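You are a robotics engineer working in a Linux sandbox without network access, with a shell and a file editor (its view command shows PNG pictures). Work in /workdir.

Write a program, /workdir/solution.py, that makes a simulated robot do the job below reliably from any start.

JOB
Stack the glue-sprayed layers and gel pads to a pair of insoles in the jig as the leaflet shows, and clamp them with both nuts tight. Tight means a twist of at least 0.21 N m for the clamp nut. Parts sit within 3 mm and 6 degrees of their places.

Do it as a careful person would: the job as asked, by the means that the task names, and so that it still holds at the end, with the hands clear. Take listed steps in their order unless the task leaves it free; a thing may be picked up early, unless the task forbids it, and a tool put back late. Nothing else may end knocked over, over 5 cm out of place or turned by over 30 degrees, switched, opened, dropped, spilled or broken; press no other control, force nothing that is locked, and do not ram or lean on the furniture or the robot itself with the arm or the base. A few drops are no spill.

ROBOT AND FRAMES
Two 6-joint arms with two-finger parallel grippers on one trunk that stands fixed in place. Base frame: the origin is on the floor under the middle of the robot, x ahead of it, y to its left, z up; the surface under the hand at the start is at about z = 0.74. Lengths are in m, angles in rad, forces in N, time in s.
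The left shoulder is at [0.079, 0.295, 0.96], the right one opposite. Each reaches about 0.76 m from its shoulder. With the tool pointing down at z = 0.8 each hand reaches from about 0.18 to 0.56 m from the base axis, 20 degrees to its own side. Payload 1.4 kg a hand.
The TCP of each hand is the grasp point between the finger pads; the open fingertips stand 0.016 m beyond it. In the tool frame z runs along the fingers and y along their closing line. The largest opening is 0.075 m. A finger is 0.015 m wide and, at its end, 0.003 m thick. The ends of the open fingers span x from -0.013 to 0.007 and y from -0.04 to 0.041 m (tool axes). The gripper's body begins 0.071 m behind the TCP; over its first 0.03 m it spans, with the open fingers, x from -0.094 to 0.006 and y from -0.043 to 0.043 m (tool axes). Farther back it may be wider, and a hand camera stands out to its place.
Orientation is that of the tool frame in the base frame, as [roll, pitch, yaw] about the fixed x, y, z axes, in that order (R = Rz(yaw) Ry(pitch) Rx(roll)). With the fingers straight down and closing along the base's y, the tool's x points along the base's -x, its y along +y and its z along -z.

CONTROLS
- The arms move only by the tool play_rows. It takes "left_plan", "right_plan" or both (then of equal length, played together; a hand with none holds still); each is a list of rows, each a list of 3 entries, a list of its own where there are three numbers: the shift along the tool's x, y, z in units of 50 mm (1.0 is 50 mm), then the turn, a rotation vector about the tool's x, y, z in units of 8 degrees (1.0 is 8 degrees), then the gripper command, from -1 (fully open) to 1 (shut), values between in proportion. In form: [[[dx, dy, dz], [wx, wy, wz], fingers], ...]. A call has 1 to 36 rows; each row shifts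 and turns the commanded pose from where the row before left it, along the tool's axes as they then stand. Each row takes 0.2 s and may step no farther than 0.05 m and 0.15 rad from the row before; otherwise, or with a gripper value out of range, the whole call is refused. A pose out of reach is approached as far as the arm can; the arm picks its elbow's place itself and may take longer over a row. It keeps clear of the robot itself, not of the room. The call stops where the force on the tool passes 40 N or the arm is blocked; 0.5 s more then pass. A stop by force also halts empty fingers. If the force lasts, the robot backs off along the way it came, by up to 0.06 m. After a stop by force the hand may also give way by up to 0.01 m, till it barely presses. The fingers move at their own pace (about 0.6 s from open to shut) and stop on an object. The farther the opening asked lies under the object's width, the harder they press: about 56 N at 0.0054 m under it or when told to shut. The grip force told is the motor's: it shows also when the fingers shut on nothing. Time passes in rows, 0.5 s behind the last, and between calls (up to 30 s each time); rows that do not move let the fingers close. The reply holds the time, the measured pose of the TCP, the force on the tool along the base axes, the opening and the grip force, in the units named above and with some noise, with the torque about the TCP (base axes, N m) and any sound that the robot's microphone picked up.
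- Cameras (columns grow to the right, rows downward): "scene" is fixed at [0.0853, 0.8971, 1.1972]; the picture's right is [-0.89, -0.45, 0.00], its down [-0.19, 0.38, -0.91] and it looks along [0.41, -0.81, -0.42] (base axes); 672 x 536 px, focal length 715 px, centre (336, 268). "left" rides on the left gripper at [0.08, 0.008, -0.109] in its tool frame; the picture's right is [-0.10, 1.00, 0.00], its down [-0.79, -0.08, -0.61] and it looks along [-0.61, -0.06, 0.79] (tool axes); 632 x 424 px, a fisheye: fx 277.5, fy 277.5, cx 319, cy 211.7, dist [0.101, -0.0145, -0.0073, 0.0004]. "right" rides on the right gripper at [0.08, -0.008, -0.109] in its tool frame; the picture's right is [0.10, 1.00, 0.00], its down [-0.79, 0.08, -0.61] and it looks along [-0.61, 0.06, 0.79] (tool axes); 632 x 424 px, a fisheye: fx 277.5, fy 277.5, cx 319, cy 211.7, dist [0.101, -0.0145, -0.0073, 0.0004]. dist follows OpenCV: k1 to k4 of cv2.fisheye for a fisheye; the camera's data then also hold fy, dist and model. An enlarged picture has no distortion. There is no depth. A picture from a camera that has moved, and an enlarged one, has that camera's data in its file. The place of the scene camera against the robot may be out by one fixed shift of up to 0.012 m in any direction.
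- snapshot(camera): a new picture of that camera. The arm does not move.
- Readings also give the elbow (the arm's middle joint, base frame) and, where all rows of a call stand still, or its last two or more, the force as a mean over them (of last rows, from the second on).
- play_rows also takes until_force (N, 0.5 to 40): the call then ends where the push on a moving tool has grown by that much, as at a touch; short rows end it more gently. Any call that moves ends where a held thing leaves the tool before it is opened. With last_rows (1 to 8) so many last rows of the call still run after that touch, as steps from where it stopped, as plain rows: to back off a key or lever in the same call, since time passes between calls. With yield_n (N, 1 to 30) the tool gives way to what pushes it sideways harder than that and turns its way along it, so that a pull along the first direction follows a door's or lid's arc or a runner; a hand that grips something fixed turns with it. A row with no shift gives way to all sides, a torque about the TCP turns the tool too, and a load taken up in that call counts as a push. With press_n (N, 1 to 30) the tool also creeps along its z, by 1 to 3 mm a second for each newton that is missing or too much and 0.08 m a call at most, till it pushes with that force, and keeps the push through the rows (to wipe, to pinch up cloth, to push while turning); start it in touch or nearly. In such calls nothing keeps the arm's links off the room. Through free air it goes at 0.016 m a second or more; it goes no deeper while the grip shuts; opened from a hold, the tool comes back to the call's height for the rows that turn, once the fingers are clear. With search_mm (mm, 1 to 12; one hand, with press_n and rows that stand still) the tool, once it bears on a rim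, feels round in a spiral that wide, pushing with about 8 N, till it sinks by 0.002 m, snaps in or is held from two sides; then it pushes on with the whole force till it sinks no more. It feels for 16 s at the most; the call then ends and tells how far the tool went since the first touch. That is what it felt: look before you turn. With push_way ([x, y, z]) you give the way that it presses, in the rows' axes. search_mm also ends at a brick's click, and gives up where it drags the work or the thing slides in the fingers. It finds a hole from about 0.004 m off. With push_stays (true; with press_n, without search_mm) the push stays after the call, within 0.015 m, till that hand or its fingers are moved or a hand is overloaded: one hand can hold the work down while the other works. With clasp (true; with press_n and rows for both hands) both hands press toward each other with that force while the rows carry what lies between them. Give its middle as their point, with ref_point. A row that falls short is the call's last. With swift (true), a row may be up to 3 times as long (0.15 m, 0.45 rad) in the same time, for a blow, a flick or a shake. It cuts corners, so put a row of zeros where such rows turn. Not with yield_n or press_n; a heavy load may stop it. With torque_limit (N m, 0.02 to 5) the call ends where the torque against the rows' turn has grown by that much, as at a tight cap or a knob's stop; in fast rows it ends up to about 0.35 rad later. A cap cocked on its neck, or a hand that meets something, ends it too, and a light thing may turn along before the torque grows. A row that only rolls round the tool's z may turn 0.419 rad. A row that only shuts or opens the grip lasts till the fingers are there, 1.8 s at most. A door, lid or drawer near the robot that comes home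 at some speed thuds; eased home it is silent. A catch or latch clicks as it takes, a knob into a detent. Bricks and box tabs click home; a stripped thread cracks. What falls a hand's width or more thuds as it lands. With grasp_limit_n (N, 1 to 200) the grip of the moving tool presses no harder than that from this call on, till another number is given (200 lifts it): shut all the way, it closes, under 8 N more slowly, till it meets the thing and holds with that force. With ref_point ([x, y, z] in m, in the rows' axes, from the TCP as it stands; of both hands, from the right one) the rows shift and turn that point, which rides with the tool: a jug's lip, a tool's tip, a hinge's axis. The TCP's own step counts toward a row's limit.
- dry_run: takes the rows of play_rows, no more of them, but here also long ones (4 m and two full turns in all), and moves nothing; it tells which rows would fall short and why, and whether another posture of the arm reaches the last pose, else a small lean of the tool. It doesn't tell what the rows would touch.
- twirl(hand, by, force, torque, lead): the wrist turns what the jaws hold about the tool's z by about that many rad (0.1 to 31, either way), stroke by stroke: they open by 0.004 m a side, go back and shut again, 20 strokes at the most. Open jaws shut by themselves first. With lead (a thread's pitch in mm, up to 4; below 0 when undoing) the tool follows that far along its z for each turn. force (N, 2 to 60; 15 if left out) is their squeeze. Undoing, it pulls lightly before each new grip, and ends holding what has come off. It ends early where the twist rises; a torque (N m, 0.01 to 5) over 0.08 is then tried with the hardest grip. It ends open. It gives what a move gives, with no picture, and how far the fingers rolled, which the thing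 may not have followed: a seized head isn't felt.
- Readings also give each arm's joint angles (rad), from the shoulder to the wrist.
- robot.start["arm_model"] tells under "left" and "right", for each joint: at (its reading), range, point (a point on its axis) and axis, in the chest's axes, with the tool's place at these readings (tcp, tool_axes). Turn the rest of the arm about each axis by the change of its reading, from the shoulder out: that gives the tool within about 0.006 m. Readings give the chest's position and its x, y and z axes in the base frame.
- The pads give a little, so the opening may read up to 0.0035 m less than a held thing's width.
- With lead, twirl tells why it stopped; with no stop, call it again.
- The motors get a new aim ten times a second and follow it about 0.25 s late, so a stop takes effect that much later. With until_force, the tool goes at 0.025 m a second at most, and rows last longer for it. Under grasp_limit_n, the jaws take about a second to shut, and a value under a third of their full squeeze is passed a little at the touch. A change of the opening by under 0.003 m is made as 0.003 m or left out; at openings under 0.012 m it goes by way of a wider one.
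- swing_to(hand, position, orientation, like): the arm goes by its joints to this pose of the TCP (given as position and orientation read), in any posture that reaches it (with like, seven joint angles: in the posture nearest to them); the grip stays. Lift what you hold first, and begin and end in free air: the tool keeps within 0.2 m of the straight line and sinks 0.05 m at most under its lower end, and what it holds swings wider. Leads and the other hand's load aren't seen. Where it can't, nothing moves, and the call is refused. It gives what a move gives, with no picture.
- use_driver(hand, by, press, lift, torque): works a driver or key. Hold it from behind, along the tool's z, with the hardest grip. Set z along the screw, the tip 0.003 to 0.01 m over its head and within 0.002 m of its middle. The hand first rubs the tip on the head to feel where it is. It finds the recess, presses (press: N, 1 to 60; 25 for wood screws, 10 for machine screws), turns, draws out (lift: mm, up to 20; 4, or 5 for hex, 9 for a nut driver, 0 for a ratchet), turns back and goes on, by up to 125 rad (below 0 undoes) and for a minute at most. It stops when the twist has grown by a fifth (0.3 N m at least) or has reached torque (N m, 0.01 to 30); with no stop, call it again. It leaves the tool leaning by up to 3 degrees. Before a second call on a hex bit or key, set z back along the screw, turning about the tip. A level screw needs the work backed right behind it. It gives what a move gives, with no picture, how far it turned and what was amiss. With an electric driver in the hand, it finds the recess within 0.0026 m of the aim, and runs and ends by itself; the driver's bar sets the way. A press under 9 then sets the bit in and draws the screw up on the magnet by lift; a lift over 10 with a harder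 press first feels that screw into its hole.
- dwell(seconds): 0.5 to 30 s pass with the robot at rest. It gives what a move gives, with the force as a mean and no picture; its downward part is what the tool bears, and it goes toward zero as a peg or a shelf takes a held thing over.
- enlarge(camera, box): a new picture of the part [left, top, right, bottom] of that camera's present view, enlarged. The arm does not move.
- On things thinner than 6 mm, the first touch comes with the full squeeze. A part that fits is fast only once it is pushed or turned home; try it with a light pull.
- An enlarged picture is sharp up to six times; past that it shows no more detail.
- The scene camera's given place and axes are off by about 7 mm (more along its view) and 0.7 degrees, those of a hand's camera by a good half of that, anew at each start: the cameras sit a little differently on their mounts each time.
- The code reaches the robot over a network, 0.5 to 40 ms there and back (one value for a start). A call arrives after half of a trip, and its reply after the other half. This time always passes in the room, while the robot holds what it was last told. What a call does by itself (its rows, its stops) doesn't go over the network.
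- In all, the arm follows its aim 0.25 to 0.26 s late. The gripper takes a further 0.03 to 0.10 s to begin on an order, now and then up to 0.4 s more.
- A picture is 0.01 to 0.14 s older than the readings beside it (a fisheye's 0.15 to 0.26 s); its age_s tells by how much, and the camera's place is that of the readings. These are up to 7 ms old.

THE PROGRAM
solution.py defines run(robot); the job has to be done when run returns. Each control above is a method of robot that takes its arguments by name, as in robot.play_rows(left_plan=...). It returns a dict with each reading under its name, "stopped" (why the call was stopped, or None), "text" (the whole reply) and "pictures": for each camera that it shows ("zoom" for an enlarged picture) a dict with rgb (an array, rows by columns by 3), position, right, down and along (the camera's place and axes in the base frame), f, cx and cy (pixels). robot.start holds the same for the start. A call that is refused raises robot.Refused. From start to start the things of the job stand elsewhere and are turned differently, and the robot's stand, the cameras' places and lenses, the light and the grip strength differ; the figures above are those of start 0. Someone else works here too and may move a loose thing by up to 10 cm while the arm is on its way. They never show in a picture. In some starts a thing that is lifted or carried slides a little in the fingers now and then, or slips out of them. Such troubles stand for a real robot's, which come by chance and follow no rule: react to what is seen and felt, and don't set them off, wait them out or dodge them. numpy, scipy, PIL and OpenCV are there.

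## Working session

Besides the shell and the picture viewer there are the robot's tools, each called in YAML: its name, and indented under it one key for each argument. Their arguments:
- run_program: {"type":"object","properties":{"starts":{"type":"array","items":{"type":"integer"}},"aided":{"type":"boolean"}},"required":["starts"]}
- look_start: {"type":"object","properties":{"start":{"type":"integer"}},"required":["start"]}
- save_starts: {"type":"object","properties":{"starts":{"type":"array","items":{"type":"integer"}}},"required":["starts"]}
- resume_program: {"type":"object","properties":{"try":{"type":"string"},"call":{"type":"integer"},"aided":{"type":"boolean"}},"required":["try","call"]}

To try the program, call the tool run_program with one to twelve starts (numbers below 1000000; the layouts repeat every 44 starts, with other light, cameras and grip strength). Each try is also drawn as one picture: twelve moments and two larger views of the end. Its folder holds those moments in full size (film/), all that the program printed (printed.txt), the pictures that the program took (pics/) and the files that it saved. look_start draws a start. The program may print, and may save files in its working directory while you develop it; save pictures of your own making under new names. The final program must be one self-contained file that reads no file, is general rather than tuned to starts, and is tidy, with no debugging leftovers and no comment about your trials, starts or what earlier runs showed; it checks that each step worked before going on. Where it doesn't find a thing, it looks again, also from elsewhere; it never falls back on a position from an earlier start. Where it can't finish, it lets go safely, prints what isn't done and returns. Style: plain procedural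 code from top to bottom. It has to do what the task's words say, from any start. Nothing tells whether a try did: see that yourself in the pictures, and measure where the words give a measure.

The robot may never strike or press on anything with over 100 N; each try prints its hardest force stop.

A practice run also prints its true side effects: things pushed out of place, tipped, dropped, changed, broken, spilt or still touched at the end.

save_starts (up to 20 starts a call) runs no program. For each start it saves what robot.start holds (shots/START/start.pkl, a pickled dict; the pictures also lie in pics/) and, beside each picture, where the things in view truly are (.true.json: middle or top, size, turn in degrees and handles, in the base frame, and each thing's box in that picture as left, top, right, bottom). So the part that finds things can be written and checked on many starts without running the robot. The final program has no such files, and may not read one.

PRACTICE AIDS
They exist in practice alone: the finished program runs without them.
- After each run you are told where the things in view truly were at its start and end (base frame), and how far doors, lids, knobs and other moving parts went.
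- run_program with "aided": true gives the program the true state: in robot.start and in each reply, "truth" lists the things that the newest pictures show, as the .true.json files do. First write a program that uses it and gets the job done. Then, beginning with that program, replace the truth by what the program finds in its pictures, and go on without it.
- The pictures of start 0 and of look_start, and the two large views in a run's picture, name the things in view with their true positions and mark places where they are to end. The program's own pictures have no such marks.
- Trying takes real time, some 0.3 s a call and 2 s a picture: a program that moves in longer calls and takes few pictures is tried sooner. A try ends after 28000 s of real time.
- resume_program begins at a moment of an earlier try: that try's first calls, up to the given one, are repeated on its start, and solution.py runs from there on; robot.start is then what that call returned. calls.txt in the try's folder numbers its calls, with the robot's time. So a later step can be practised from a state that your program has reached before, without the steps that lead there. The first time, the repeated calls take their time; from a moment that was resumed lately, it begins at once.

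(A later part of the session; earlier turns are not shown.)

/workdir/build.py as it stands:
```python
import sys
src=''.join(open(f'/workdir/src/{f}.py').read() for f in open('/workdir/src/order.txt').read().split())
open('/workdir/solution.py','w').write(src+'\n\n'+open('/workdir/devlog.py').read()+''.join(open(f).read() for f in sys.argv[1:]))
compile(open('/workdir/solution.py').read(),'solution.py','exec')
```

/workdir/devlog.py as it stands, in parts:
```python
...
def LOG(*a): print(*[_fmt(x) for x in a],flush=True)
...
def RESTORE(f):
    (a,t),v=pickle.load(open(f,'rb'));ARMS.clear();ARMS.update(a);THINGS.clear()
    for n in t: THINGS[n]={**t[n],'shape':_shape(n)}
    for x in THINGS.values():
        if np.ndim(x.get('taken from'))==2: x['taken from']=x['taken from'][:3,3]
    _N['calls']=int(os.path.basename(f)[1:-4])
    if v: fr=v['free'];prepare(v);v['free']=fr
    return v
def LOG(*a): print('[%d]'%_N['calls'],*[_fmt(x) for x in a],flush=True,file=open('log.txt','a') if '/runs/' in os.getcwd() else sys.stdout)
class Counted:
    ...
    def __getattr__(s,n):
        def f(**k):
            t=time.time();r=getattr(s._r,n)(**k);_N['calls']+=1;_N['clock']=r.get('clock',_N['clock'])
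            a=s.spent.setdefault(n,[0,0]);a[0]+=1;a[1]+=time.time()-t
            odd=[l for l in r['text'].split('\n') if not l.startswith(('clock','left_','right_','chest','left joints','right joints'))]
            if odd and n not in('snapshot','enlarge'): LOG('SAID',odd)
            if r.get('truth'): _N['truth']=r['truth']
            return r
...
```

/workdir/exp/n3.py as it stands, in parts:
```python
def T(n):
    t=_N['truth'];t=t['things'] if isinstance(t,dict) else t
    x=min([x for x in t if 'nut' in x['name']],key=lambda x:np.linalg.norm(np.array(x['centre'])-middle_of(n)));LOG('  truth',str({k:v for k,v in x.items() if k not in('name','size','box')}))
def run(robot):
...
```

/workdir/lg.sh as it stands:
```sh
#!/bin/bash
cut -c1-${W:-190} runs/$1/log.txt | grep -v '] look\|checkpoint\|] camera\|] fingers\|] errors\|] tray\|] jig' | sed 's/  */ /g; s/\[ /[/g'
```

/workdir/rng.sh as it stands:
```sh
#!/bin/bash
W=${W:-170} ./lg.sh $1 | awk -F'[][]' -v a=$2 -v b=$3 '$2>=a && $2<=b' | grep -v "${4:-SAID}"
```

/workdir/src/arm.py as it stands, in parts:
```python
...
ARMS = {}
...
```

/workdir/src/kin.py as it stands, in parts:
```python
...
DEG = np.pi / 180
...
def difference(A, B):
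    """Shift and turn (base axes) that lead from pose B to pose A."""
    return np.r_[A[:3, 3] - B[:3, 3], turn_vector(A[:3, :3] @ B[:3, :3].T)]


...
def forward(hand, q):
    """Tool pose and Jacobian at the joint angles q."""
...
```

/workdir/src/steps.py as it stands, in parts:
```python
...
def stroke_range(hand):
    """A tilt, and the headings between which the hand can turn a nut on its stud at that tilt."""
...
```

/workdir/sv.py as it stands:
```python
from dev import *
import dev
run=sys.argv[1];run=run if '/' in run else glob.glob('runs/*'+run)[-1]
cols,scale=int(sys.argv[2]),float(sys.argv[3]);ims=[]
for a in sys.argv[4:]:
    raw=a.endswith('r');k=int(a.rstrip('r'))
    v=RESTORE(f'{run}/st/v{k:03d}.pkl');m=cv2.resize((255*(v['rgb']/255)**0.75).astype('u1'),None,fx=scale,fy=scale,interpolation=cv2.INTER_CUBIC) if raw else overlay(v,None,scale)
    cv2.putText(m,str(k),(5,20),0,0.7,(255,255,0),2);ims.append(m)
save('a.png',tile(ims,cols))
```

```bash
cd /workdir && cat src/look.py src/survey.py src/find.py; cat dev.py py.sh; ls runs | tail -8; cat runs/038_start22/calls.txt | tail -8
```

```text
# ---------------------------------------------------------------- fitting things to pictures

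def lying(shift, turning):
    """The spread of a pose that lies flat."""
    return np.array([shift, shift, 1e-6, 1e-6, 1e-6, turning])


def loose(shift, turning):
    return np.array([shift] * 3 + [turning] * 3)


def move_camera(views, motion):
    """Moves the views' common camera, and with it what its hand holds."""
    for each in views + [thing for thing in THINGS.values() if thing["on"] == views[0]["hand"]]:
        each["pose"] = motion @ each["pose"]


def fit(views, things, names, free, camera, reaches=(5, 3)):
    """Adjusts the views' common camera and the free things, within their spreads, to the named things' edges.

    Returns for each thing how many of its edge samples are in sight and the share of them that is matched,
    and the information matrix of the camera's pose.
    """
    spread = np.concatenate([camera, *free.values()])
    total = np.zeros(len(spread))
    held = [name for name in things if things[name]["on"] == views[0]["hand"]]
    groups = {name: carried_by(name) for name in free}
    for turn_number, reach in enumerate(reaches):
        if turn_number % 2 == 0:
            edges = [(view, name, rows) for view in views
                     for name, rows in visible_edges(view, things, names).items() if len(rows)]
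        if not edges:
            return {name: (0, 0.0) for name in names}, np.zeros((6, 6))
        eye = views[0]["pose"]
        blocks, offsets = [], []
        for view, name, rows in edges:
            points, gradient, offset, noise = measure(view, things[name]["pose"], rows, reach)
            movers = [(-1.0 * (name not in held), eye)] + [(name in groups[n], things[n]["pose"]) for n in free]
            blocks.append(np.hstack([sign * np.hstack([gradient, np.cross(points - T[:3, 3], gradient)])
                                     for sign, T in movers]) / noise[:, None])
            offsets.append(np.nan_to_num(offset / noise, nan=1e4))
        A, b, step = np.vstack(blocks), np.concatenate(offsets), np.zeros(len(spread))
        for k in range(7):
            weighted = A.T / (1 + ((b - A @ step) / max(1, reach * 0.65 ** k)) ** 2) ** 2
            step = np.linalg.solve(weighted @ A + np.diag(spread ** -2), weighted @ b - total / spread ** 2)
        total += step
        for name, own in zip(free, step[6:].reshape(-1, 6)):
            shift_thing(name, displaced(things[name]["pose"], own) @ inverse(things[name]["pose"]))
        move_camera(views, displaced(eye, step[:6]) @ inverse(eye))
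    owner = np.concatenate([[name] * len(rows) for _, name, rows in edges])
    matched = np.abs(b - A @ step) < 1.5
    counts = {name: int(np.sum(owner == name)) for name in names}
    return ({name: (count, matched[owner == name].sum() / max(count, 1)) for name, count in counts.items()},
            (weighted @ A)[:6, :6])


def take_view(robot, hand, at=None, size=160, margin=3, wait=0.4):
    """A picture by the hand's camera, with its true pose as far as known; with at, enlarged round that point."""
    arm = ARMS[hand]
    time.sleep(wait)
    if at is None:
        view = make_view(robot.snapshot(camera=hand)["pictures"][hand])
    else:
        wide = {**arm["lens"], "pose": tool_pose(hand) @ camera_mount(hand)}
        corner = np.clip(project(wide, at) - size / 2, 0, wide["size"] - size).astype(int)
        view = make_view(robot.enlarge(camera=hand, box=np.r_[corner, corner + size].tolist())["pictures"]["zoom"])
    read, J = forward(hand, arm["joints"])
    note_joints(hand, arm["joints"] + np.linalg.solve(J, difference(view["pose"] @ inverse(arm["mount"]), read)))
    view.update(hand=hand, pose=tool_pose(hand) @ camera_mount(hand))
    prepare(view)
    if margin:
        mask_hand(view, tool_pose(hand), arm["width"], margin if at is None else 2 * margin)
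    return view


def trust_view(view):
    """Takes the tool's place, and that of what it holds, from a fitted view."""
    hand = view["hand"]
    tool = view["pose"] @ inverse(camera_mount(hand))
    ARMS[hand]["rest"] = tool @ inverse(modelled_tool(hand, link_angles(hand)))
    if ARMS[hand]["holds"]:
        ARMS[hand]["grip"] = inverse(tool) @ THINGS[ARMS[hand]["holds"]]["pose"]


def learn_arm(view):
    ARMS[view["hand"]]["sightings"].append((link_angles(view["hand"]), view["pose"]))
    calibrate(view["hand"])


def learn_fingers(robot, hand):
    """Measures how the camera sits on the hand from the outlines of the fingers."""
    arm = ARMS[hand]
    view = take_view(robot, hand, apply(tool_pose(hand), (0, 0, -0.015)), 230, margin=0, wait=0)
    view["pose"] = camera_mount(hand)
    fingers = {"fingers": {"shape": fingers_shape(arm["width"]), "pose": np.eye(4), "on": None}}
    for spread in (12 * MM, 3 * MM):
        view["pose"] = inverse(search([view], fingers, ["fingers"], np.eye(4), loose(spread, 0))[0]) @ view["pose"]
    seen, sureness = fit([view], fingers, ["fingers"], {}, loose(4 * MM, 0.008), (8, 5, 3, 3))
    LOG('fingers', hand, seen, difference(view["pose"], arm["mount"]) * 1000)
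    if seen["fingers"][1] < 0.6:
        return False
    sureness = np.linalg.inv(np.linalg.inv(sureness) + np.diag(loose(0.1 * MM, 0.0005) ** 2))
    before, sure_before = arm["fingers"]
    both = sure_before @ before + sureness @ difference(view["pose"], arm["mount"])
    arm["fingers"] = (np.linalg.solve(sure_before + sureness, both), sure_before + sureness)
    calibrate(hand)
    return True


# ---------------------------------------------------------------- the survey

FAST, EASY, SLOW = 0.04, 0.02, 0.008
STEADY, ROUGH = loose(1.0 * MM, 0.003), loose(2.0 * MM, 0.008)


def tool_at(position, heading=0.0, tilt=0.0):
    return frame(position, pointing(heading, tilt))


def add_tray(side):
    """Enters a tray with its parts, in the middle of the region where it is sought."""
    sign, tray = SIDE[side], side + " tray"
    THINGS[tray] = {"shape": tray_shape(sign), "pose": flat(0.59, 0.31 * sign, TABLE), "on": None}
    for kind in THICK:
        THINGS[f"{side} {kind}"] = {"shape": part_shape(kind, sign), "on": tray,
                                    "pose": THINGS[tray]["pose"] @ tray_place(kind, sign)}


def find_tray(view, side):
    """Finds a tray in a view whose camera is only roughly known, and levels the camera by it."""
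    tray, reported = side + " tray", view["pose"]
    for _ in range(4):
        add_tray(side)
        names, view["pose"] = carried_by(tray), reported
        for spread, tries in (([0.17, 0.15, 0.01, 0.04, 0.04, 0.12], 9000), ([0.02, 0.02, 0.02, 0.07, 0.07, 0.06], 1500)):
            pivot = THINGS[tray]["pose"] @ frame((-0.07, 0, 0))
            shift_thing(tray, search([view], THINGS, names, pivot, spread, tries)[0])
        found = THINGS[tray]["pose"]
        level = displaced(reported, np.r_[0, 0, 0, np.cross(found[:3, 2], (0, 0, 1))]) @ inverse(reported) @ found
        motion = flat(*level[:2, 3], TABLE, yaw_of(level)) @ inverse(found)
        shift_thing(tray, motion)
        view["pose"] = motion @ view["pose"]
        seen = fit([view], THINGS, names, {}, loose(0.02, 0.1), (8, 5, 3, 3))[0]
        LOG('tray', side, seen)
        if sum(count > 15 and share > 0.75 for count, share in seen.values()) >= 5:
            return True
    return False


def find_jig(view, middle):
    """Finds the jig near the middle, whichever way round it stands."""
    THINGS["jig"] = {"shape": jig_shape(), "on": None}
    best = (0, flat(*middle, TABLE))
    for attempt, quarter in enumerate((0, 2, 1, 3, 0, 2, 1, 3)):
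        THINGS["jig"]["pose"] = flat(*middle, TABLE, quarter * np.pi / 2)
        for spread, tries in (([0.06, 0.04, 0, 0, 0, 0.15], 1500), ([0.008, 0.008, 0, 0, 0, 0.04], 300)):
            shift_thing("jig", search([view], THINGS, ["jig"], THINGS["jig"]["pose"], spread, tries)[0])
        count, share = fit([view], THINGS, ["jig"], {"jig": lying(0.01, 0.1)}, STEADY / 100)[0]["jig"]
        LOG('jig', quarter, count, share)
        if count > 100 and share > best[0]:
            best = (share, THINGS["jig"]["pose"])
        if best[0] > (0.85 if attempt < 3 else 0.75):
            break
    THINGS["jig"]["pose"] = best[1]
    return best[0] > 0.65


def in_reach(hand, pose):
    """The pose, drawn toward the middle of the arm's range as far as is needed to reach it."""
    inward = (ARM_BASE[hand] - pose[:3, 3]) * [1, 1, 0]
    inward = unit(inward) * np.sign(np.linalg.norm(inward) - 0.33)
    for way in np.arange(0, 0.3, 0.01):
        if joints_for(hand, frame(way * inward) @ pose, 0.07) is not None:
            return frame(way * inward) @ pose
    raise Unfinished(f"the {hand} hand can't get near {np.round(pose[:3, 3], 3)}")


def matched(seen):
    """The share of all edge samples in sight that a fit has matched."""
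    counts, shares = np.transpose([(1, 0), *seen.values()])
    return counts @ shares / counts.sum()


def find_camera(view, names, spread):
    """Finds the camera's true pose from things whose places are known."""
    for share in (1, 0.3):
        motion = search([view], THINGS, names, frame(view["pose"][:3, 3]), spread * share, int(2500 * share))[0]
        move_camera([view], inverse(motion))
    seen = fit([view], THINGS, names, {}, spread, (8, 5, 3, 3))[0]
    LOG('camera', view["hand"], matched(seen), difference(view["pose"], tool_pose(view["hand"]) @ camera_mount(view["hand"])) * 1000)
    return sum(count for count, _ in seen.values()) > 200 and matched(seen) > 0.6


def survey_pose(hand, x, y, z, heading, tilt):
    place = apply(THINGS[hand + " tray"]["pose"], (x, y * SIDE[hand], z))
    return in_reach(hand, tool_at(place, heading * SIDE[hand] * DEG, tilt * DEG))


def survey(robot):
    """Finds the trays and the jig, and calibrates both arms and their cameras against them."""
    reply = robot.dwell(seconds=1.5)
    for hand in HANDS:
        ARMS[hand] = new_arm(hand, reply, make_view(robot.snapshot(camera=hand)["pictures"][hand]))
    for hand in HANDS:
        for x, y in ((0.43, 0.29), (0.47, 0.2), (0.4, 0.38)):
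            swing(robot, hand, solve_arm(hand, tool_at((x, y * SIDE[hand], 0.95), 0, 18 * DEG)))
            view = take_view(robot, hand, margin=14)
            if find_tray(view, hand):
                break
        else:
            raise Unfinished(f"the {hand} tray isn't found")
        learn_arm(view)
    move_hands(robot, {hand: [(survey_pose(hand, -0.11, -0.16, 0.15, -30, 20), FAST)] for hand in HANDS})
    jig = None
    for hand in HANDS:
        learn_fingers(robot, hand)
        view, tray = take_view(robot, hand, wait=0), hand + " tray"
        find_camera(view, carried_by(tray), loose(0.012, 0.04))
        if not find_jig(view, THINGS[tray]["pose"][:2, 3] - (0.026, 0.311 * SIDE[hand])):
            raise Unfinished("the jig isn't found")
        if jig is not None:
            motion = jig @ inverse(THINGS["jig"]["pose"])
            shift_thing(tray, motion)
            shift_thing("jig", motion)
            view["pose"] = motion @ view["pose"]
            ARMS[hand]["sightings"] = [(angles, motion @ pose) for angles, pose in ARMS[hand]["sightings"]]
        jig = THINGS["jig"]["pose"]
        learn_arm(view)
        SHOW(view)
    for number, place in enumerate([(-0.06, -0.13, 0.11, -10, 30), (-0.08, 0.06, 0.13, -75, 10),
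                                    (-0.1, -0.02, 0.13, 60, 0), (-0.18, -0.14, 0.14, 0, -5)]):
        for hand in HANDS:
            ARMS[hand]["opening"] = 0.035
        move_hands(robot, {hand: [(survey_pose(hand, *place), FAST)] for hand in HANDS})
        time.sleep(0.6)
        for hand in HANDS:
            if number == 0:
                learn_fingers(robot, hand)
            view = take_view(robot, hand, wait=0)
            if find_camera(view, carried_by(hand + " tray") + ["jig"], loose(0.01, 0.03)):
                learn_arm(view)
            SHOW(view)
    LOG('errors', {hand: ARMS[hand]["errors"] * 1000 for hand in HANDS})


def look(robot, hand, free=None, camera=STEADY, zoom=None):
    """Takes a picture (with zoom, also an enlarged one round that point) and fits the camera and the free things."""
    view, free = take_view(robot, hand), free or {}
    before = tool_pose(hand)
    known = [name for name in THINGS if np.linalg.norm((THINGS[name]["pose"] - tool_pose(hand))[:2, 3]) < 0.3
             and THINGS[name]["on"] != hand and name not in free]
    expected = view["pose"]
    seen = fit([view], THINGS, known, {}, camera, (7, 4))[0]
    if matched(seen) < 0.55:
        move_camera([view], expected @ inverse(view["pose"]))
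        if not find_camera(view, known, loose(0.007, 0.02)):
            move_camera([view], expected @ inverse(view["pose"]))
        seen = fit([view], THINGS, known, {}, camera / 3, (4,))[0]
    known = [name for name in known if seen[name][1] > 0.4]
    free = {**({"jig": lying(0.5 * MM, 0.003)} if "jig" in known else {}), **free}
    names = list(dict.fromkeys(known + list(free))) or ["jig"]
    view["seen"] = fit([view], THINGS, names, free, camera / 2, (7, 4, 3))[0]
    trust_view(view)
    LOG('look', hand, difference(tool_pose(hand), before) * 1000, view["seen"], 'ODD', {n: s for n, s in seen.items() if n not in known})
    SHOW(view)
    if zoom is not None:
        wide, view = view, take_view(robot, hand, zoom, wait=0)
        view["seen"] = fit([view, wide], THINGS, names, free, camera / 2, (8, 5, 3))[0]
        trust_view(view)
        LOG('look zoom', hand, difference(tool_pose(hand), before) * 1000, view["seen"])
        SHOW(view)
    return view


# ---------------------------------------------------------------- finding loose things

# What sets each kind off from its surroundings: weights of the logarithms of red, green and blue.
TINT = {"board": (1.2, -1, 0), "foam": (-0.6, 1, 0), "cover": (-1, -0.3, 0.9), "block": (1, 0, -0.7),
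        "heel": (-1, 0, 1), "arch": (1, -1.4, 0.4), "ball": (1, 0, -1), "toe": (-0.7, 1, -0.3),
        "bar": (1, -1.6, 0.6), "nut": (-0.6, 1.6, -1)}
CELL = 2 * MM


def is_small(name):
    return kind_of(name) in (*PAD_SIZE, "nut")


def middle_of(name):
    return apply(THINGS[name]["pose"], (0, 0, np.mean(THINGS[name]["shape"]["slabs"][0]["z"])))


def lean_of(name):
    return np.arccos(np.clip(THINGS[name]["pose"][2, 2], -1, 1))


def shows(view, name, share=0.55):
    return view["seen"][name][0] > 12 and view["seen"][name][1] > share


def lose(name):
    """Takes a thing out of the model until it is found again, near where it last was."""
    if "sought at" not in THINGS[name]:
        THINGS[name].update({"sought at": middle_of(name), "pose": frame((-1, 0, 0)), "on": None})


def refit(view, name, pivot, extent, spread):
    """Seeks a thing that the view doesn't show well within the extent round its pose."""
    if not shows(view, name, 0.7):
        shift_thing(name, search([view], THINGS, [name], pivot, extent, 3000)[0])
        view["seen"].update(fit([view], THINGS, [name], {name: spread}, STEADY / 100)[0])
        trust_view(view)


def colour_seeds(view, name, middle, half, count):
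    """(Contrast, place, yaw) of the spots within half (m, x and y) of the middle that have the thing's colour and outline."""
    outline = THINGS[name]["shape"]["slabs"][0]
    border = int(np.linalg.norm(outline["points"], axis=1).max() / CELL) + 6
    nx, ny = (np.array(half) / CELL).astype(int) + border
    grid = np.dstack([*np.mgrid[-nx:nx + 1, -ny:ny + 1] * CELL + np.reshape(middle[:2], (2, 1, 1)),
                      np.full((2 * nx + 1, 2 * ny + 1), TABLE + 0.016)])
    pixels = project(view, grid)
    twins = [THINGS[other] for other in THINGS if kind_of(other) == kind_of(name)]
    eye = view["pose"][:3, 3]
    taken = hidden(eye + 1.2 * (grid.reshape(-1, 3) - eye), eye, twins).reshape(grid.shape[:2])
    usable = (sample(view["free"], pixels) > 250) & (cv2.dilate(taken.astype(np.uint8), np.ones((3, 3))) == 0)
    if not usable.any():
        return []
    tint = np.log(sample(view["smooth"], pixels) + 12) @ np.float32(TINT[kind_of(name)])
    tint[~usable] = np.median(tint[usable])
    wider = cv2.getStructuringElement(cv2.MORPH_ELLIPSE, (int(np.ptp(outline["points"][:, 1]) / CELL) + 10,) * 2)
    tint = cv2.morphologyEx(cv2.GaussianBlur(tint, (0, 0), 1), cv2.MORPH_TOPHAT, wider) * usable
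    patch = np.dstack(np.mgrid[-border:border + 1, -border:border + 1]) * CELL
    yaws, scores = np.arange(0, 2 * np.pi, 4 / border), []
    for yaw in yaws:
        inside = (depth_inside(outline, patch @ turn((0, 0, yaw))[:2, :2]) > 0).astype(np.float32)
        ring = cv2.dilate(inside, np.ones((9, 9))) - cv2.dilate(inside, np.ones((3, 3)))
        scores.append(cv2.filter2D(tint, -1, inside / inside.sum() - ring / ring.sum())[border:-border, border:-border])
    best, seeds = np.max(scores, 0), []
    for _ in range(count):
        i, j = np.unravel_index(best.argmax(), best.shape)
        yaw = yaws[np.argmax([score[i, j] for score in scores])]
        seeds.append((float(best[i, j]), grid[i + border, j + border], yaw))
        cv2.ellipse(best, (int(j), int(i)), (min(border, 18), border), -yaw / DEG, 0, 360, -1, -1)
    return seeds


def best_match(views, name, guesses, spread, tries):
    """Sets the thing to the pose, near one of the guesses, that fits the views best; returns how well it fits."""
    thing, results = THINGS[name], []
    middle = frame((0, 0, thing["shape"]["slabs"][0]["z"][1] * 0.7))
    others = {other: THINGS[other] for other in THINGS if kind_of(other) == "nut" or other == name}
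    for share, keep in ((1, 4), (0.4, 2), (0.15, 1)):
        results = []
        for thing["pose"] in guesses:
            motion, score = search(views, others, [name], thing["pose"] @ middle, np.multiply(spread, share), tries)
            results.append((score, motion @ thing["pose"]))
        results.sort(key=lambda result: -result[0])
        guesses = [pose for _, pose in results[:keep]]
    thing["pose"] = guesses[0]
    return results[0][0]


def guesses_at(name, middle, yaw):
    """Poses in which a thing with its middle about there may lie; a nut may also be tipped to any side."""
    if kind_of(name) != "nut":
        return [flat(*middle + [0, 0, dz * MM], yaw) for dz in (-14, -4, 6)]
    turns = [(0, 0), (0, 180)] + [(way, tip) for tip in (45, 90, 130) for way in range(0, 360, 45)]
    return [frame(middle, turn((0, 0, way * DEG)) @ turn((0, tip * DEG, 0))) @ frame((0, 0, -HEAD_MIDDLE))
            for way, tip in turns]


def crossing(views, points):
    """The point nearest to the sight lines from the views through the points."""
    eyes = [view["pose"][:3, 3] for view in views]
    across = [np.eye(3) - np.outer(unit(point - eye), unit(point - eye)) for point, eye in zip(points, eyes)]
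    return np.linalg.solve(sum(across), sum(A @ eye for A, eye in zip(across, eyes)))


def ground_under(name):
    """The heights at which the thing may rest where it is: on the table, or on other things."""
    heights = [TABLE]
    for other, thing in THINGS.items():
        part = thing["shape"]["slabs"][0]
        if other != name and depth_inside(part, apply(inverse(thing["pose"]), middle_of(name))[:2]) > 0:
            tops = {"tray": (TRAY_TOP, RAIL_TOP), "jig": (PLATE_TOP,)}.get(kind_of(other), (part["z"][1] / MM,))
            heights += [thing["pose"][2, 3] + top * MM for top in tops]
    return np.array(heights)


def examine(robot, hand, name, place):
    """Looks at the place from two sides, and finds how the thing would lie there; returns how well that fits."""
    small, thing, views, seeds = is_small(name), THINGS[name], [], []
    for side in (-35, 35):
        heading = radial(hand, place) + side * DEG
        travel(robot, hand, in_reach(hand, tool_at(place + [0, 0, 0.085 if small else 0.14], heading, 0)))
        view = look(robot, hand, camera=ROUGH)
        seeds += colour_seeds(view, name, place, (0.03, 0.03), 1)
        if len(seeds) == len(views):
            return 0
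        views.append(take_view(robot, hand, seeds[-1][1], 110, wait=0) if small else view)
    middle = crossing(views, [seed[1] for seed in seeds])
    middle[2] = np.clip(middle[2], TABLE + 0.008, TABLE + 0.06)
    spread = [0.007, 0.007, 0.007, 0.4, 0.4, 0.27] if small else [0.02, 0.01, 0.008, 0.2, 0.12, 0.1]
    score = best_match(views, name, guesses_at(name, middle, max(seeds, key=lambda seed: seed[0])[2]), spread, 600)
    count, share = fit(views, THINGS, [name], {name: loose(2 * MM, 0.1)}, STEADY / 100, (8, 5, 3, 3))[0][name]
    LOG('EXAMINE', name, [s[0] for s in seeds], (middle - middle_of(name)) * 1000, score, count, share, (thing["pose"][:3, 3] - [0, 0, TABLE]) * 1000, 'lean', lean_of(name) / DEG, yaw_of(thing["pose"]) / DEG)
    SHOW(views[-1])
    if lean_of(name) < 30 * DEG:
        leaning, top = thing["pose"], np.array([0, 0, thing["shape"]["slabs"][0]["z"][1]])
        level = best_match(views, name, [flat(*apply(leaning, top) - top, yaw_of(leaning))], np.multiply(spread, (1, 1, 1, 0, 0, 1)), 1500)
        drop = thing["pose"][2, 3] - ground_under(name)
        LOG('level', level, drop * 1000)
        if level < score - 0.08 and leaning[2, 2] < np.cos((7 if small else 2) * DEG):
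            thing["pose"] = leaning
        elif np.abs(drop).min() < 4 * MM or drop[0] < 0:
            thing["pose"] = raised(thing["pose"], -drop[np.abs(drop).argmin()])
        score = max(score, level)
    return score if count > 40 else 0


def likely_places(view, name, station, expected):
    """The two spots in the view that look most like the thing, in colour and outline."""
    places, nowhere = [], THINGS[name]["pose"]
    for contrast, place, yaw in colour_seeds(view, name, station, (0.16, 0.16), 10 if is_small(name) else 5):
        if contrast > 0.05:
            outline = best_match([view], name, [flat(*place - [0, 0, 0.01], yaw)], [0.012, 0.008, 0.008, 0, 0, 0.1], 400)
            places.append((np.log(contrast) + 3 * outline - 4 * np.linalg.norm((place - expected)[:2]), place))
            LOG('seed', name, contrast, outline, place[:2] * 1000, places[-1][0])
    THINGS[name]["pose"] = nowhere
    return [place for _, place in sorted(places, key=lambda each: -each[0])[:2]]


def locate(robot, hand, name):
    """Seeks a lost thing from several stations, round where it was last and on the way that it was carried."""
    thing = THINGS[name]
    if "sought at" not in thing:
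        return
    last, nowhere = thing["sought at"], thing["pose"]
    first = thing.get("taken from", last)
    spots = [last, first, (first + last) / 2] if np.linalg.norm((first - last)[:2]) > 0.08 else [last]
    ARMS[hand]["opening"] = 0.02
    stations = ((0, 0, 0), (0, 0.09, -40), (0, -0.09, 40), (-0.1, 0, 0), (0.08, 0, 60), (0.08, 0, -60))
    for number, (x, y, heading) in enumerate(stations):
        for spot in spots:
            station = np.array([spot[0] + x, spot[1] + y, TABLE + 0.17])
            travel(robot, hand, in_reach(hand, tool_at(station, radial(hand, station) + heading * DEG, 0)))
            for place in likely_places(look(robot, hand, camera=ROUGH), name, station, spot):
                if examine(robot, hand, name, place) > 0.7 - 0.03 * number:
                    del thing["sought at"]
                    return
                thing["pose"] = nowhere
    raise Unfinished(f"the {name} isn't found")
import json,pickle,glob,sys,os,time
from PIL import Image
_here=os.path.dirname(os.path.abspath(__file__))
for _f in open(_here+'/src/order.txt').read().split():
    exec(compile(open(f'{_here}/src/{_f}.py').read(),f'{_here}/src/{_f}.py','exec'))
exec(open(_here+'/devlog.py').read())
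np.set_printoptions(precision=3,suppress=True,linewidth=170)
def loadpic(f):
    d=json.load(open(f.replace('.png','.json')));d['rgb']=np.array(Image.open(f).convert('RGB'));return d
def loadview(f): return make_view(loadpic(f))
def save(f,m): Image.fromarray(np.clip(m,0,255).astype('u1')).save(f if '/' in f else _here+'/pics/'+f)
def tile(ims,cols):
    h=max(m.shape[0] for m in ims);w=max(m.shape[1] for m in ims)
    M=np.zeros((h*((len(ims)+cols-1)//cols),w*cols,3),'u1')
    for i,m in enumerate(ims):
        if m.ndim==2: m=np.dstack([m]*3)
        M[i//cols*h:i//cols*h+m.shape[0],i%cols*w:i%cols*w+m.shape[1]]=np.clip(m,0,255)
    return M
def ortho(v,T,x0,x1,y0,y1,res,grid=0.01):
    X,Y=np.meshgrid(np.arange(x0,x1,res),np.arange(y1,y0,-res))
    m=np.clip(sample(v['rgb'],project(v,apply(T,np.stack([X,Y,X*0],-1))))*1.3,0,255).astype('u1')
    if grid:
        for x in np.arange(np.ceil(x0/grid),x1/grid):
            for y in np.arange(np.ceil(y0/grid),y1/grid):
                cv2.circle(m,(int(round((x*grid-x0)/res)),int(round((y1-y*grid)/res))),1 if (x%5 or y%5) else 2,(0,255,255) if (x%5 or y%5) else (255,0,0),-1)
    return m
#!/bin/bash
cd /workdir; export OMP_NUM_THREADS=1 OPENBLAS_NUM_THREADS=1; PYTHONPATH=/workdir:$PYTHONPATH python "$@"
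033_start22
033_start26
033_start3
034_start22
035_start22
036_start22
037_start22
038_start22
155 316.6 s play_rows
156 317.9 s play_rows
157 320.1 s play_rows
158 322.0 s play_rows
159 326.4 s play_rows
160 327.7 s play_rows
161 334.1 s play_rows
162 334.5 s snapshot
```

```bash
cd /workdir && python - <<'E'
s=open('exp/n3.py').read()
s=s.replace("    x=min([x for x in t if","    if not [x for x in t if 'nut' in x['name']]: return LOG('no nut',[x['name'] for x in t])\n    x=min([x for x in t if")
open('exp/n3.py','w').write(s)
s=open('devlog.py').read()
s=s.replace("'left joints','right joints'))]","'left joints','right joints')) and 'so far' not in l]")
open('devlog.py','w').write(s)
E
python build.py exp/n3.py; grep -h "so far" runs/037_start22/log.txt | head -2 | cut -c1-400
```

```text
[681] SAID (stops so far: 1 stopped in row 3 (left hand): the arm was blocked; the commanded pose is now the measured one)
[682] SAID (stops so far: 1)
```

resume_program:
  try: "033_start22"
  call: 140
  aided: true

```text
start 22: the program ran to its end; ended at 476 s after 64 calls; force stops 0; side effects: layup nut1 is still touched; picture: runs/039_start22/film.png
truly, at the start (base frame, m): lay-up jig middle [0.595, 0.01, 0.772], turned -90.0 degrees; left-foot fibre board middle [0.627, 0.209, 0.758], turned -91.0 degrees; left-foot cut-out foam layer middle [0.629, 0.309, 0.759], turned -91.0 degrees; left-foot top cover middle [0.63, 0.409, 0.758], turned -91.0 degrees; left-foot press block middle [0.465, 0.256, 0.756], turned -1.0 degrees; heel gel pad middle [0.502, 0.43, 0.758], turned -91.0 degrees; arch gel pad middle [0.434, 0.441, 0.758], turned -91.0 degrees; ball gel pad middle [0.429, 0.391, 0.758], turned -91.0 degrees; toe gel pad middle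 [0.498, 0.383, 0.758], turned -91.0 degrees; right-foot fibre board middle [0.617, -0.212, 0.758], turned -95.0 degrees; right-foot cut-out foam layer middle [0.609, -0.312, 0.759], turned -95.0 degrees; right-foot top cover middle [0.601, -0.412, 0.758], turned -95.0 degrees; right-foot press block middle [0.452, -0.244, 0.756], turned 175.0 degrees; heel gel pad middle [0.472, -0.42, 0.758], turned -95.0 degrees; arch gel pad middle [0.403, -0.425, 0.758], turned -95.0 degrees; ball gel pad middle [0.402, -0.375, 0.758], turned -95.0 degrees
truly, at the end (base frame, m): lay-up jig middle [0.474, 0.017, 0.772], turned -89.0 degrees; left-foot fibre board middle [0.627, 0.209, 0.758], turned -91.0 degrees; left-foot cut-out foam layer middle [0.629, 0.309, 0.759], turned -91.0 degrees; left-foot top cover middle [0.63, 0.409, 0.758], turned -91.0 degrees; left-foot press block middle [0.465, 0.256, 0.756], turned -1.0 degrees; heel gel pad middle [0.502, 0.43, 0.758], turned -91.0 degrees; arch gel pad middle [0.434, 0.441, 0.758], turned -91.0 degrees; ball gel pad middle [0.429, 0.391, 0.758], turned -91.0 degrees; toe gel pad middle [0.498, 0.383, 0.758], turned -91.0 degrees; right-foot fibre board middle [0.617, -0.212, 0.758], turned -95.0 degrees; right-foot cut-out foam layer middle [0.609, -0.312, 0.759], turned -95.0 degrees; right-foot top cover middle [0.601, -0.412, 0.758], turned -95.0 degrees; right-foot press block middle [0.452, -0.244, 0.756], turned 175.0 degrees; heel gel pad middle [0.472, -0.42, 0.758], turned -95.0 degrees; arch gel pad middle [0.403, -0.425, 0.758], turned -95.0 degrees; ball gel pad middle [0.402, -0.375, 0.758], turned -95.0 degrees
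```

```bash
cd /workdir && W=330 ./lg.sh 039_start22 | tail -60
```

```text
[140] 4.00 -68.91 121.09
[143] BEFORE right nut 134/1.00
[145] settled 1 [0.9 0.2 -0.0]
[146] GRIP right nut 28.90
[149] LOAD right nut 94/0.99 [0.8 -0.0 -0.3 -0.0 0.2 -0.0] 28.90
[151] LOAD right nut 94/0.97 [0.7 -0.0 -0.2 0.0 -0.1 0.0] 28.90
[152] settled 1 [1.4 1.1 -0.4]
[153] slip [-1.6 1.7 -0.5 0.1 -16.2 -0.0]
[154] slip [1.1 1.9 -4.1 0.5 -16.4 -0.1]
[155] slip [1.6 2.2 -8.5 0.4 -0.2 -0.1]
[156] slip [0.9 1.8 -8.6 0.3 -0.0 -0.2]
[157] stroke 0 28.90 28.40 0.03 [0.9 -0.3 -4.2] -69.30
[159] back [-0.8 -0.8 -2.3]
[160] NUT 139/0.93 [0.0 -0.6 54.0] [494 19.9] 4.29 0.00
[160] no nut (lay-up jig left-foot fibre board left-foot cut-out foam layer left-foot top cover left-foot press block heel gel pad arch gel pad ball gel pad toe gel pad right-foot fibre board right-foot cut-out foam layer right-foot top cover right-foot press block heel gel pad arch gel pad ball gel pad)
[160] settled 0 [-1.2 -2.1 -1.8]
[161] gripped [0.7 0.7 -1.8] 122.39
[162] stroke 1 28.60 27.50 0.03 [-1.3 -0.8 -2.8] -69.07
[164] back [-2.6 -0.5 -2.3]
[165] NUT 133/0.98 [-0.4 -0.6 53.4] [495 19.9] 4.37 0.00
[165] no nut (lay-up jig left-foot fibre board left-foot cut-out foam layer left-foot top cover left-foot press block heel gel pad arch gel pad ball gel pad toe gel pad right-foot fibre board right-foot cut-out foam layer right-foot top cover right-foot press block heel gel pad arch gel pad ball gel pad)
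[166] settled 1 [2.4 3.0 -1.7]
[167] gripped [0.8 1.0 1.5] 121.08
[168] stroke 2 26.90 28.50 0.07 [1.3 -1.2 0.3] -68.85
[170] back [-1.5 -0.1 -1.7]
[171] NUT 139/0.99 [0.0 -0.6 52.9] [495 19.9] 4.34 0.00
[171] no nut (lay-up jig left-foot fibre board left-foot cut-out foam layer left-foot top cover left-foot press block heel gel pad arch gel pad ball gel pad toe gel pad right-foot fibre board right-foot cut-out foam layer right-foot top cover right-foot press block heel gel pad arch gel pad ball gel pad)
[171] settled 0 [-2.4 -2.1 -1.2]
[172] gripped [-2.3 0.6 -1.4] 122.42
[173] stroke 3 27.20 29.70 0.04 [-2.2 -1.0 -2.7] -69.05
[175] back [-1.9 0.2 -1.3]
[176] NUT 139/0.97 [-0.2 -0.6 52.1] [495 19.9] 4.36 0.00
[176] no nut (lay-up jig left-foot fibre board left-foot cut-out foam layer left-foot top cover left-foot press block heel gel pad arch gel pad ball gel pad toe gel pad right-foot fibre board right-foot cut-out foam layer right-foot top cover right-foot press block heel gel pad arch gel pad ball gel pad)
[177] settled 1 [1.1 -0.2 -0.4]
[178] gripped [-0.7 0.5 -0.3] 121.26
[179] stroke 4 27.20 27.10 0.10 [1.1 -0.9 -1.3] -68.85
[181] back [-2.3 0.6 -1.7]
[182] NUT 139/0.98 [-0.3 -0.5 51.4] [495 19.9] 4.34 0.00
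[182] no nut (lay-up jig left-foot fibre board left-foot cut-out foam layer left-foot top cover left-foot press block heel gel pad arch gel pad ball gel pad toe gel pad right-foot fibre board right-foot cut-out foam layer right-foot top cover right-foot press block heel gel pad arch gel pad ball gel pad)
[183] settled 1 [2.6 2.7 0.4]
[184] gripped [1.7 1.2 0.5] 121.21
[185] stroke 5 28.60 28.70 0.06 [1.3 -1.6 -0.5] -69.06
[187] back [-2.1 -2.6 -1.5]
[188] NUT 139/0.88 [-0.1 -0.6 51.0] [495 19.9] 4.34 0.00
[188] no nut (lay-up jig left-foot fibre board left-foot cut-out foam layer left-foot top cover left-foot press block heel gel pad arch gel pad ball gel pad toe gel pad right-foot fibre board right-foot cut-out foam layer right-foot top cover right-foot press block heel gel pad arch gel pad ball gel pad)
[189] settled 1 [1.1 1.3 -0.3]
[190] gripped [-1.0 0.6 0.7] 121.59
[191] stroke 6 28.90 29.10 0.07 [-0.1 -0.8 -0.4] -69.55
[193] back [-2.4 -0.8 -1.2]
[194] NUT 133/0.99 [0.0 -0.6 50.2] [495 19.7] 4.29 0.00
[194] no nut (lay-up jig left-foot fibre board left-foot cut-out foam layer left-foot top cover left-foot press block heel gel pad arch gel pad ball gel pad toe gel pad right-foot fibre board right-foot cut-out foam layer right-foot top cover right-foot press block heel gel pad arch gel pad ball gel pad)
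[195] settled 1 [-0.1 -0.8 -0.5]
[196] gripped [-1.9 0.2 -1.0] 121.00
[200] NUT 134/0.95 [-0.0 -0.2 49.7] [495 19.8] 4.17 0.00
[200] no nut (lay-up jig left-foot fibre board left-foot cut-out foam layer left-foot top cover left-foot press block heel gel pad arch gel pad ball gel pad toe gel pad right-foot fibre board right-foot cut-out foam layer right-foot top cover right-foot press block heel gel pad arch gel pad ball gel pad)
[200] settled 0 [-1.3 1.6 0.2]
[202] SAID (fingers rolled: 1.972 strokes: 5 stopped: the arm has no room for the strokes)
[202] [13.7 -12.9 -20.1] -132.56 0.03
[204] NUT 77/0.94 [0.2 0.3 49.9] [495 19.9] 4.21 0.00
[204] no nut (lay-up jig left-foot fibre board left-foot cut-out foam layer left-foot top cover left-foot press block heel gel pad arch gel pad ball gel pad toe gel pad right-foot fibre board right-foot cut-out foam layer right-foot top cover right-foot press block heel gel pad arch gel pad ball gel pad)
```

```bash
cd /workdir && ./rng.sh 037_start22 523 640 | cut -c1-150 | head -90
```

```text
[523] STOOD left nut 133/0.92 [0.6 -0.2 -0.0]
[526] BEFORE left nut 133/0.92
[528] settled 1 [-0.2 -0.3 0.6]
[529] GRIP left nut 27.20
[532] LOAD left nut 90/0.97 [-1.5 -0.1 3.0 -0.0 -0.8 -0.0] 27.20
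[534] LOAD left nut 91/0.97 [-2.1 -0.2 4.1 -0.0 -0.5 -0.0] 27.20
[538] settled 4 [0.7 -1.4 3.5]
[539] slip [-6.1 -0.1 -3.0 0.3 -15.3 0.0]
[540] slip [-1.5 -0.2 -3.3 0.6 -15.8 -0.0]
[541] slip [-1.5 -0.5 -5.6 0.4 0.3 0.1]
[542] slip [-2.4 -2.1 -8.8 0.3 0.2 -0.1]
[543] stroke 27.20 [5.6 -0.5 1.0] 0.04 [-2.6 -1.0 -0.4]
[546] NUT 133/0.89 [-1.1 1.1 55.1] [496 24.2] 2.55 1.12
[547] settled 1 [1.3 -0.5 -0.5]
[549] stroke 26.90 [6.2 -2.9 1.0] 0.06 [2.2 0.4 -0.3]
[552] settled 1 [0.7 -2.8 0.5]
[554] stroke 28.60 [6.3 -2.7 -0.1] 0.03 [0.0 0.4 0.5]
[557] NUT 139/0.94 [-0.8 1.2 55.2] [496 23.9] 2.68 1.36
[558] settled 1 [-0.3 0.3 -0.4]
[560] stroke 28.90 [6.0 -1.2 1.8] 0.01 [-0.7 0.3 -0.2]
[563] settled 1 [-0.5 -1.1 -0.4]
[565] stroke 27.20 [5.6 -0.8 0.1] 0.06 [-3.1 0.1 0.2]
[568] NUT 139/0.86 [-1.0 1.5 54.9] [496 23.3] 2.80 1.49
[570] settled 2 [-1.0 -0.7 2.1]
[572] stroke 27.20 [6.6 -1.0 0.7] 0.03 [-4.6 -0.4 2.8]
[575] settled 1 [0.7 -2.4 0.4]
[577] stroke 27.20 [6.9 -1.9 -0.3] 0.03 [-0.9 -0.1 2.0]
[580] NUT 139/0.94 [-1.5 1.6 54.4] [495 22.9] 2.94 0.85
[581] settled 1 [2.6 -1.3 2.0]
[583] stroke 27.20 [6.6 -1.4 2.1] 0.09 [-1.4 0.4 3.1]
[588] settled 3 [-0.7 -1.0 1.5]
[590] stroke 27.20 [6.5 -0.9 -0.4] 0.07 [-5.2 0.2 2.5]
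[593] NUT 139/0.89 [-1.8 1.9 54.3] [495 22.8] 2.97 0.97
[597] settled 4 [-1.3 0.0 -1.0]
[599] stroke 27.20 [8.0 0.1 -1.1] 0.05 [-7.2 0.2 0.1]
[602] settled 1 [0.9 -2.0 -0.1]
[604] stroke 27.20 [5.8 0.1 -0.9] 0.07 [-5.0 0.2 0.9]
[607] NUT 139/0.95 [-1.7 1.9 54.5] [495 22.6] 2.97 1.10
[610] settled 3 [-0.3 2.0 -2.2]
[612] stroke 28.60 [7.6 0.0 -2.0] 0.07 [-7.2 -0.2 -0.0]
[615] settled 1 [1.6 -0.6 -1.9]
[617] stroke 28.90 [7.8 0.6 -1.5] 0.04 [0.7 0.3 -0.2]
[620] NUT 133/0.90 [-2.6 1.7 54.7] [495 22.5] 3.00 1.34
[623] settled 3 [0.2 -1.6 2.6]
[625] stroke 27.50 [8.3 0.7 0.3] 0.03 [-9.9 -0.3 4.2]
[628] settled 1 [2.3 -3.1 2.1]
[630] stroke 27.20 [9.1 0.0 0.1] 0.05 [-9.6 -0.3 3.3]
[633] NUT 133/0.93 [-2.4 2.0 54.6] [495 22.6] 2.88 1.31
[636] settled 3 [1.1 -1.4 1.5]
[638] stroke 27.50 [7.6 0.8 0.7] 0.08 [-8.3 -0.8 4.1]
```

```bash
cd /workdir && cat > /tmp/a.py <<'E'
from dev import *
for k in (526,532,534,546,557,568,580,593,607,620,633):
    v=RESTORE(f'runs/037_start22/st/v{k}.pkl');a=ARMS['left']
    print(k,(a['command']-a['joints'])*1000,a['joints'],difference(forward('left',a['command'])[0],forward('left',a['joints'])[0])*1000)
print(np.array(stroke_range('left'))/DEG)
for k in (160,165,171,176,182,188,194):
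    v=RESTORE(f'runs/039_start22/st/v{k}.pkl');a=ARMS['right']
    print(k,(a['command']-a['joints'])*1000,a['joints'],difference(forward('right',a['command'])[0],forward('right',a['joints'])[0])*1000)
E
./py.sh /tmp/a.py; ./py.sh sv.py 037_start22 2 1.3 546 580 633 633r
```

```text
526 [ -2.626  18.474   5.34   -8.725   9.83  -11.481] [-0.092  0.731 -0.01  -0.697  0.004  0.039] [ -2.742   1.432  -7.798  10.825  14.248 -14.415]
532 [ -4.737  15.541   2.906 -10.293  13.623   5.976] [-0.405  0.677 -0.093 -0.833  0.114  0.524] [-0.284  0.068 -7.157 13.76   2.165  4.319]
534 [  0.571  14.067  -4.137 -18.029  -1.624  -9.55 ] [-0.402  0.696 -0.094 -0.833  0.112  0.515] [ 3.542 -1.127 -4.591 -2.173 -6.725 -9.037]
546 [ 13.175 -31.599  23.882 -25.967   4.297   7.017] [-0.317  0.815 -0.258 -0.547  0.003  1.676] [  5.637   5.282   7.867  -6.267 -33.405  20.222]
557 [ 14.902 -23.572  11.62  -21.077   7.478   2.351] [-0.317  0.806 -0.244 -0.548  0.002  1.675] [  7.452   6.028   7.16   -2.955 -33.749  17.272]
568 [ 20.6   -22.985  13.423 -20.813   1.512  -3.321] [-0.323  0.8   -0.237 -0.559  0.008  1.678] [  7.248   7.736   6.75   -7.869 -29.35   17.294]
580 [ 24.663 -19.189  10.997 -20.629   0.214  -2.917] [-0.328  0.802 -0.244 -0.551  0.012  1.677] [  8.164   9.143   5.748  -8.719 -27.435  21.747]
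593 [ 25.548 -14.924  10.162 -22.729   2.304  -9.196] [-0.329  0.803 -0.253 -0.538  0.011  1.682] [  8.361   9.826   4.002  -6.318 -26.737  16.355]
607 [ 27.245 -10.664   4.828 -21.726   1.501  -8.385] [-0.331  0.801 -0.252 -0.534  0.011  1.682] [  9.507  10.11    3.475  -7.143 -26.561  18.857]
620 [ 30.668  -5.835   1.076 -23.874  -0.121 -14.398] [-0.334  0.794 -0.246 -0.534  0.012  1.687] [ 10.804  10.98    2.384  -9.02  -26.99   16.269]
633 [ 37.747  -8.348   6.574 -27.169  -2.29  -19.591] [-0.342  0.799 -0.256 -0.525  0.015  1.694] [ 11.222  13.786   2.216 -11.338 -26.439  18.164]
[   4.   -117.09   72.91]
160 [  7.856 -34.584  11.199  -3.018  10.738  11.808] [ 0.557  0.887 -0.381 -0.522  0.065  1.616] [ -0.609   6.201  12.604  23.291 -17.529  19.944]
165 [ 12.777 -32.809   6.468   1.516   7.994   6.202] [ 0.552  0.887 -0.378 -0.528  0.068  1.625] [ -1.557   7.809  13.058  19.998 -17.311  19.21 ]
171 [ 10.439 -30.49    6.147  -2.493   9.46    8.776] [ 0.552  0.886 -0.378 -0.525  0.069  1.625] [ -0.419   7.503  12.075  22.348 -18.452  19.466]
176 [ 10.08  -30.859   8.188  -4.485  11.045  13.574] [ 0.553  0.887 -0.378 -0.525  0.067  1.62 ] [ -0.378   7.655  11.697  23.913 -18.247  23.945]
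182 [ 11.791 -26.949   0.      3.375   8.737   5.049] [ 0.551  0.885 -0.37  -0.534  0.069  1.627] [ -0.783   7.877  11.979  19.941 -15.787  17.094]
188 [ 11.669 -41.895  28.478 -15.451   6.103  11.648] [ 0.551  0.901 -0.398 -0.518  0.072  1.622] [ -2.052   6.532  11.906  20.603 -22.206  23.458]
194 [ 12.478 -32.853  12.309  -9.578   7.767   7.067] [ 0.55   0.892 -0.379 -0.523  0.07   1.625] [ -0.598   8.178  11.695  22.628 -22.014  19.724]
```

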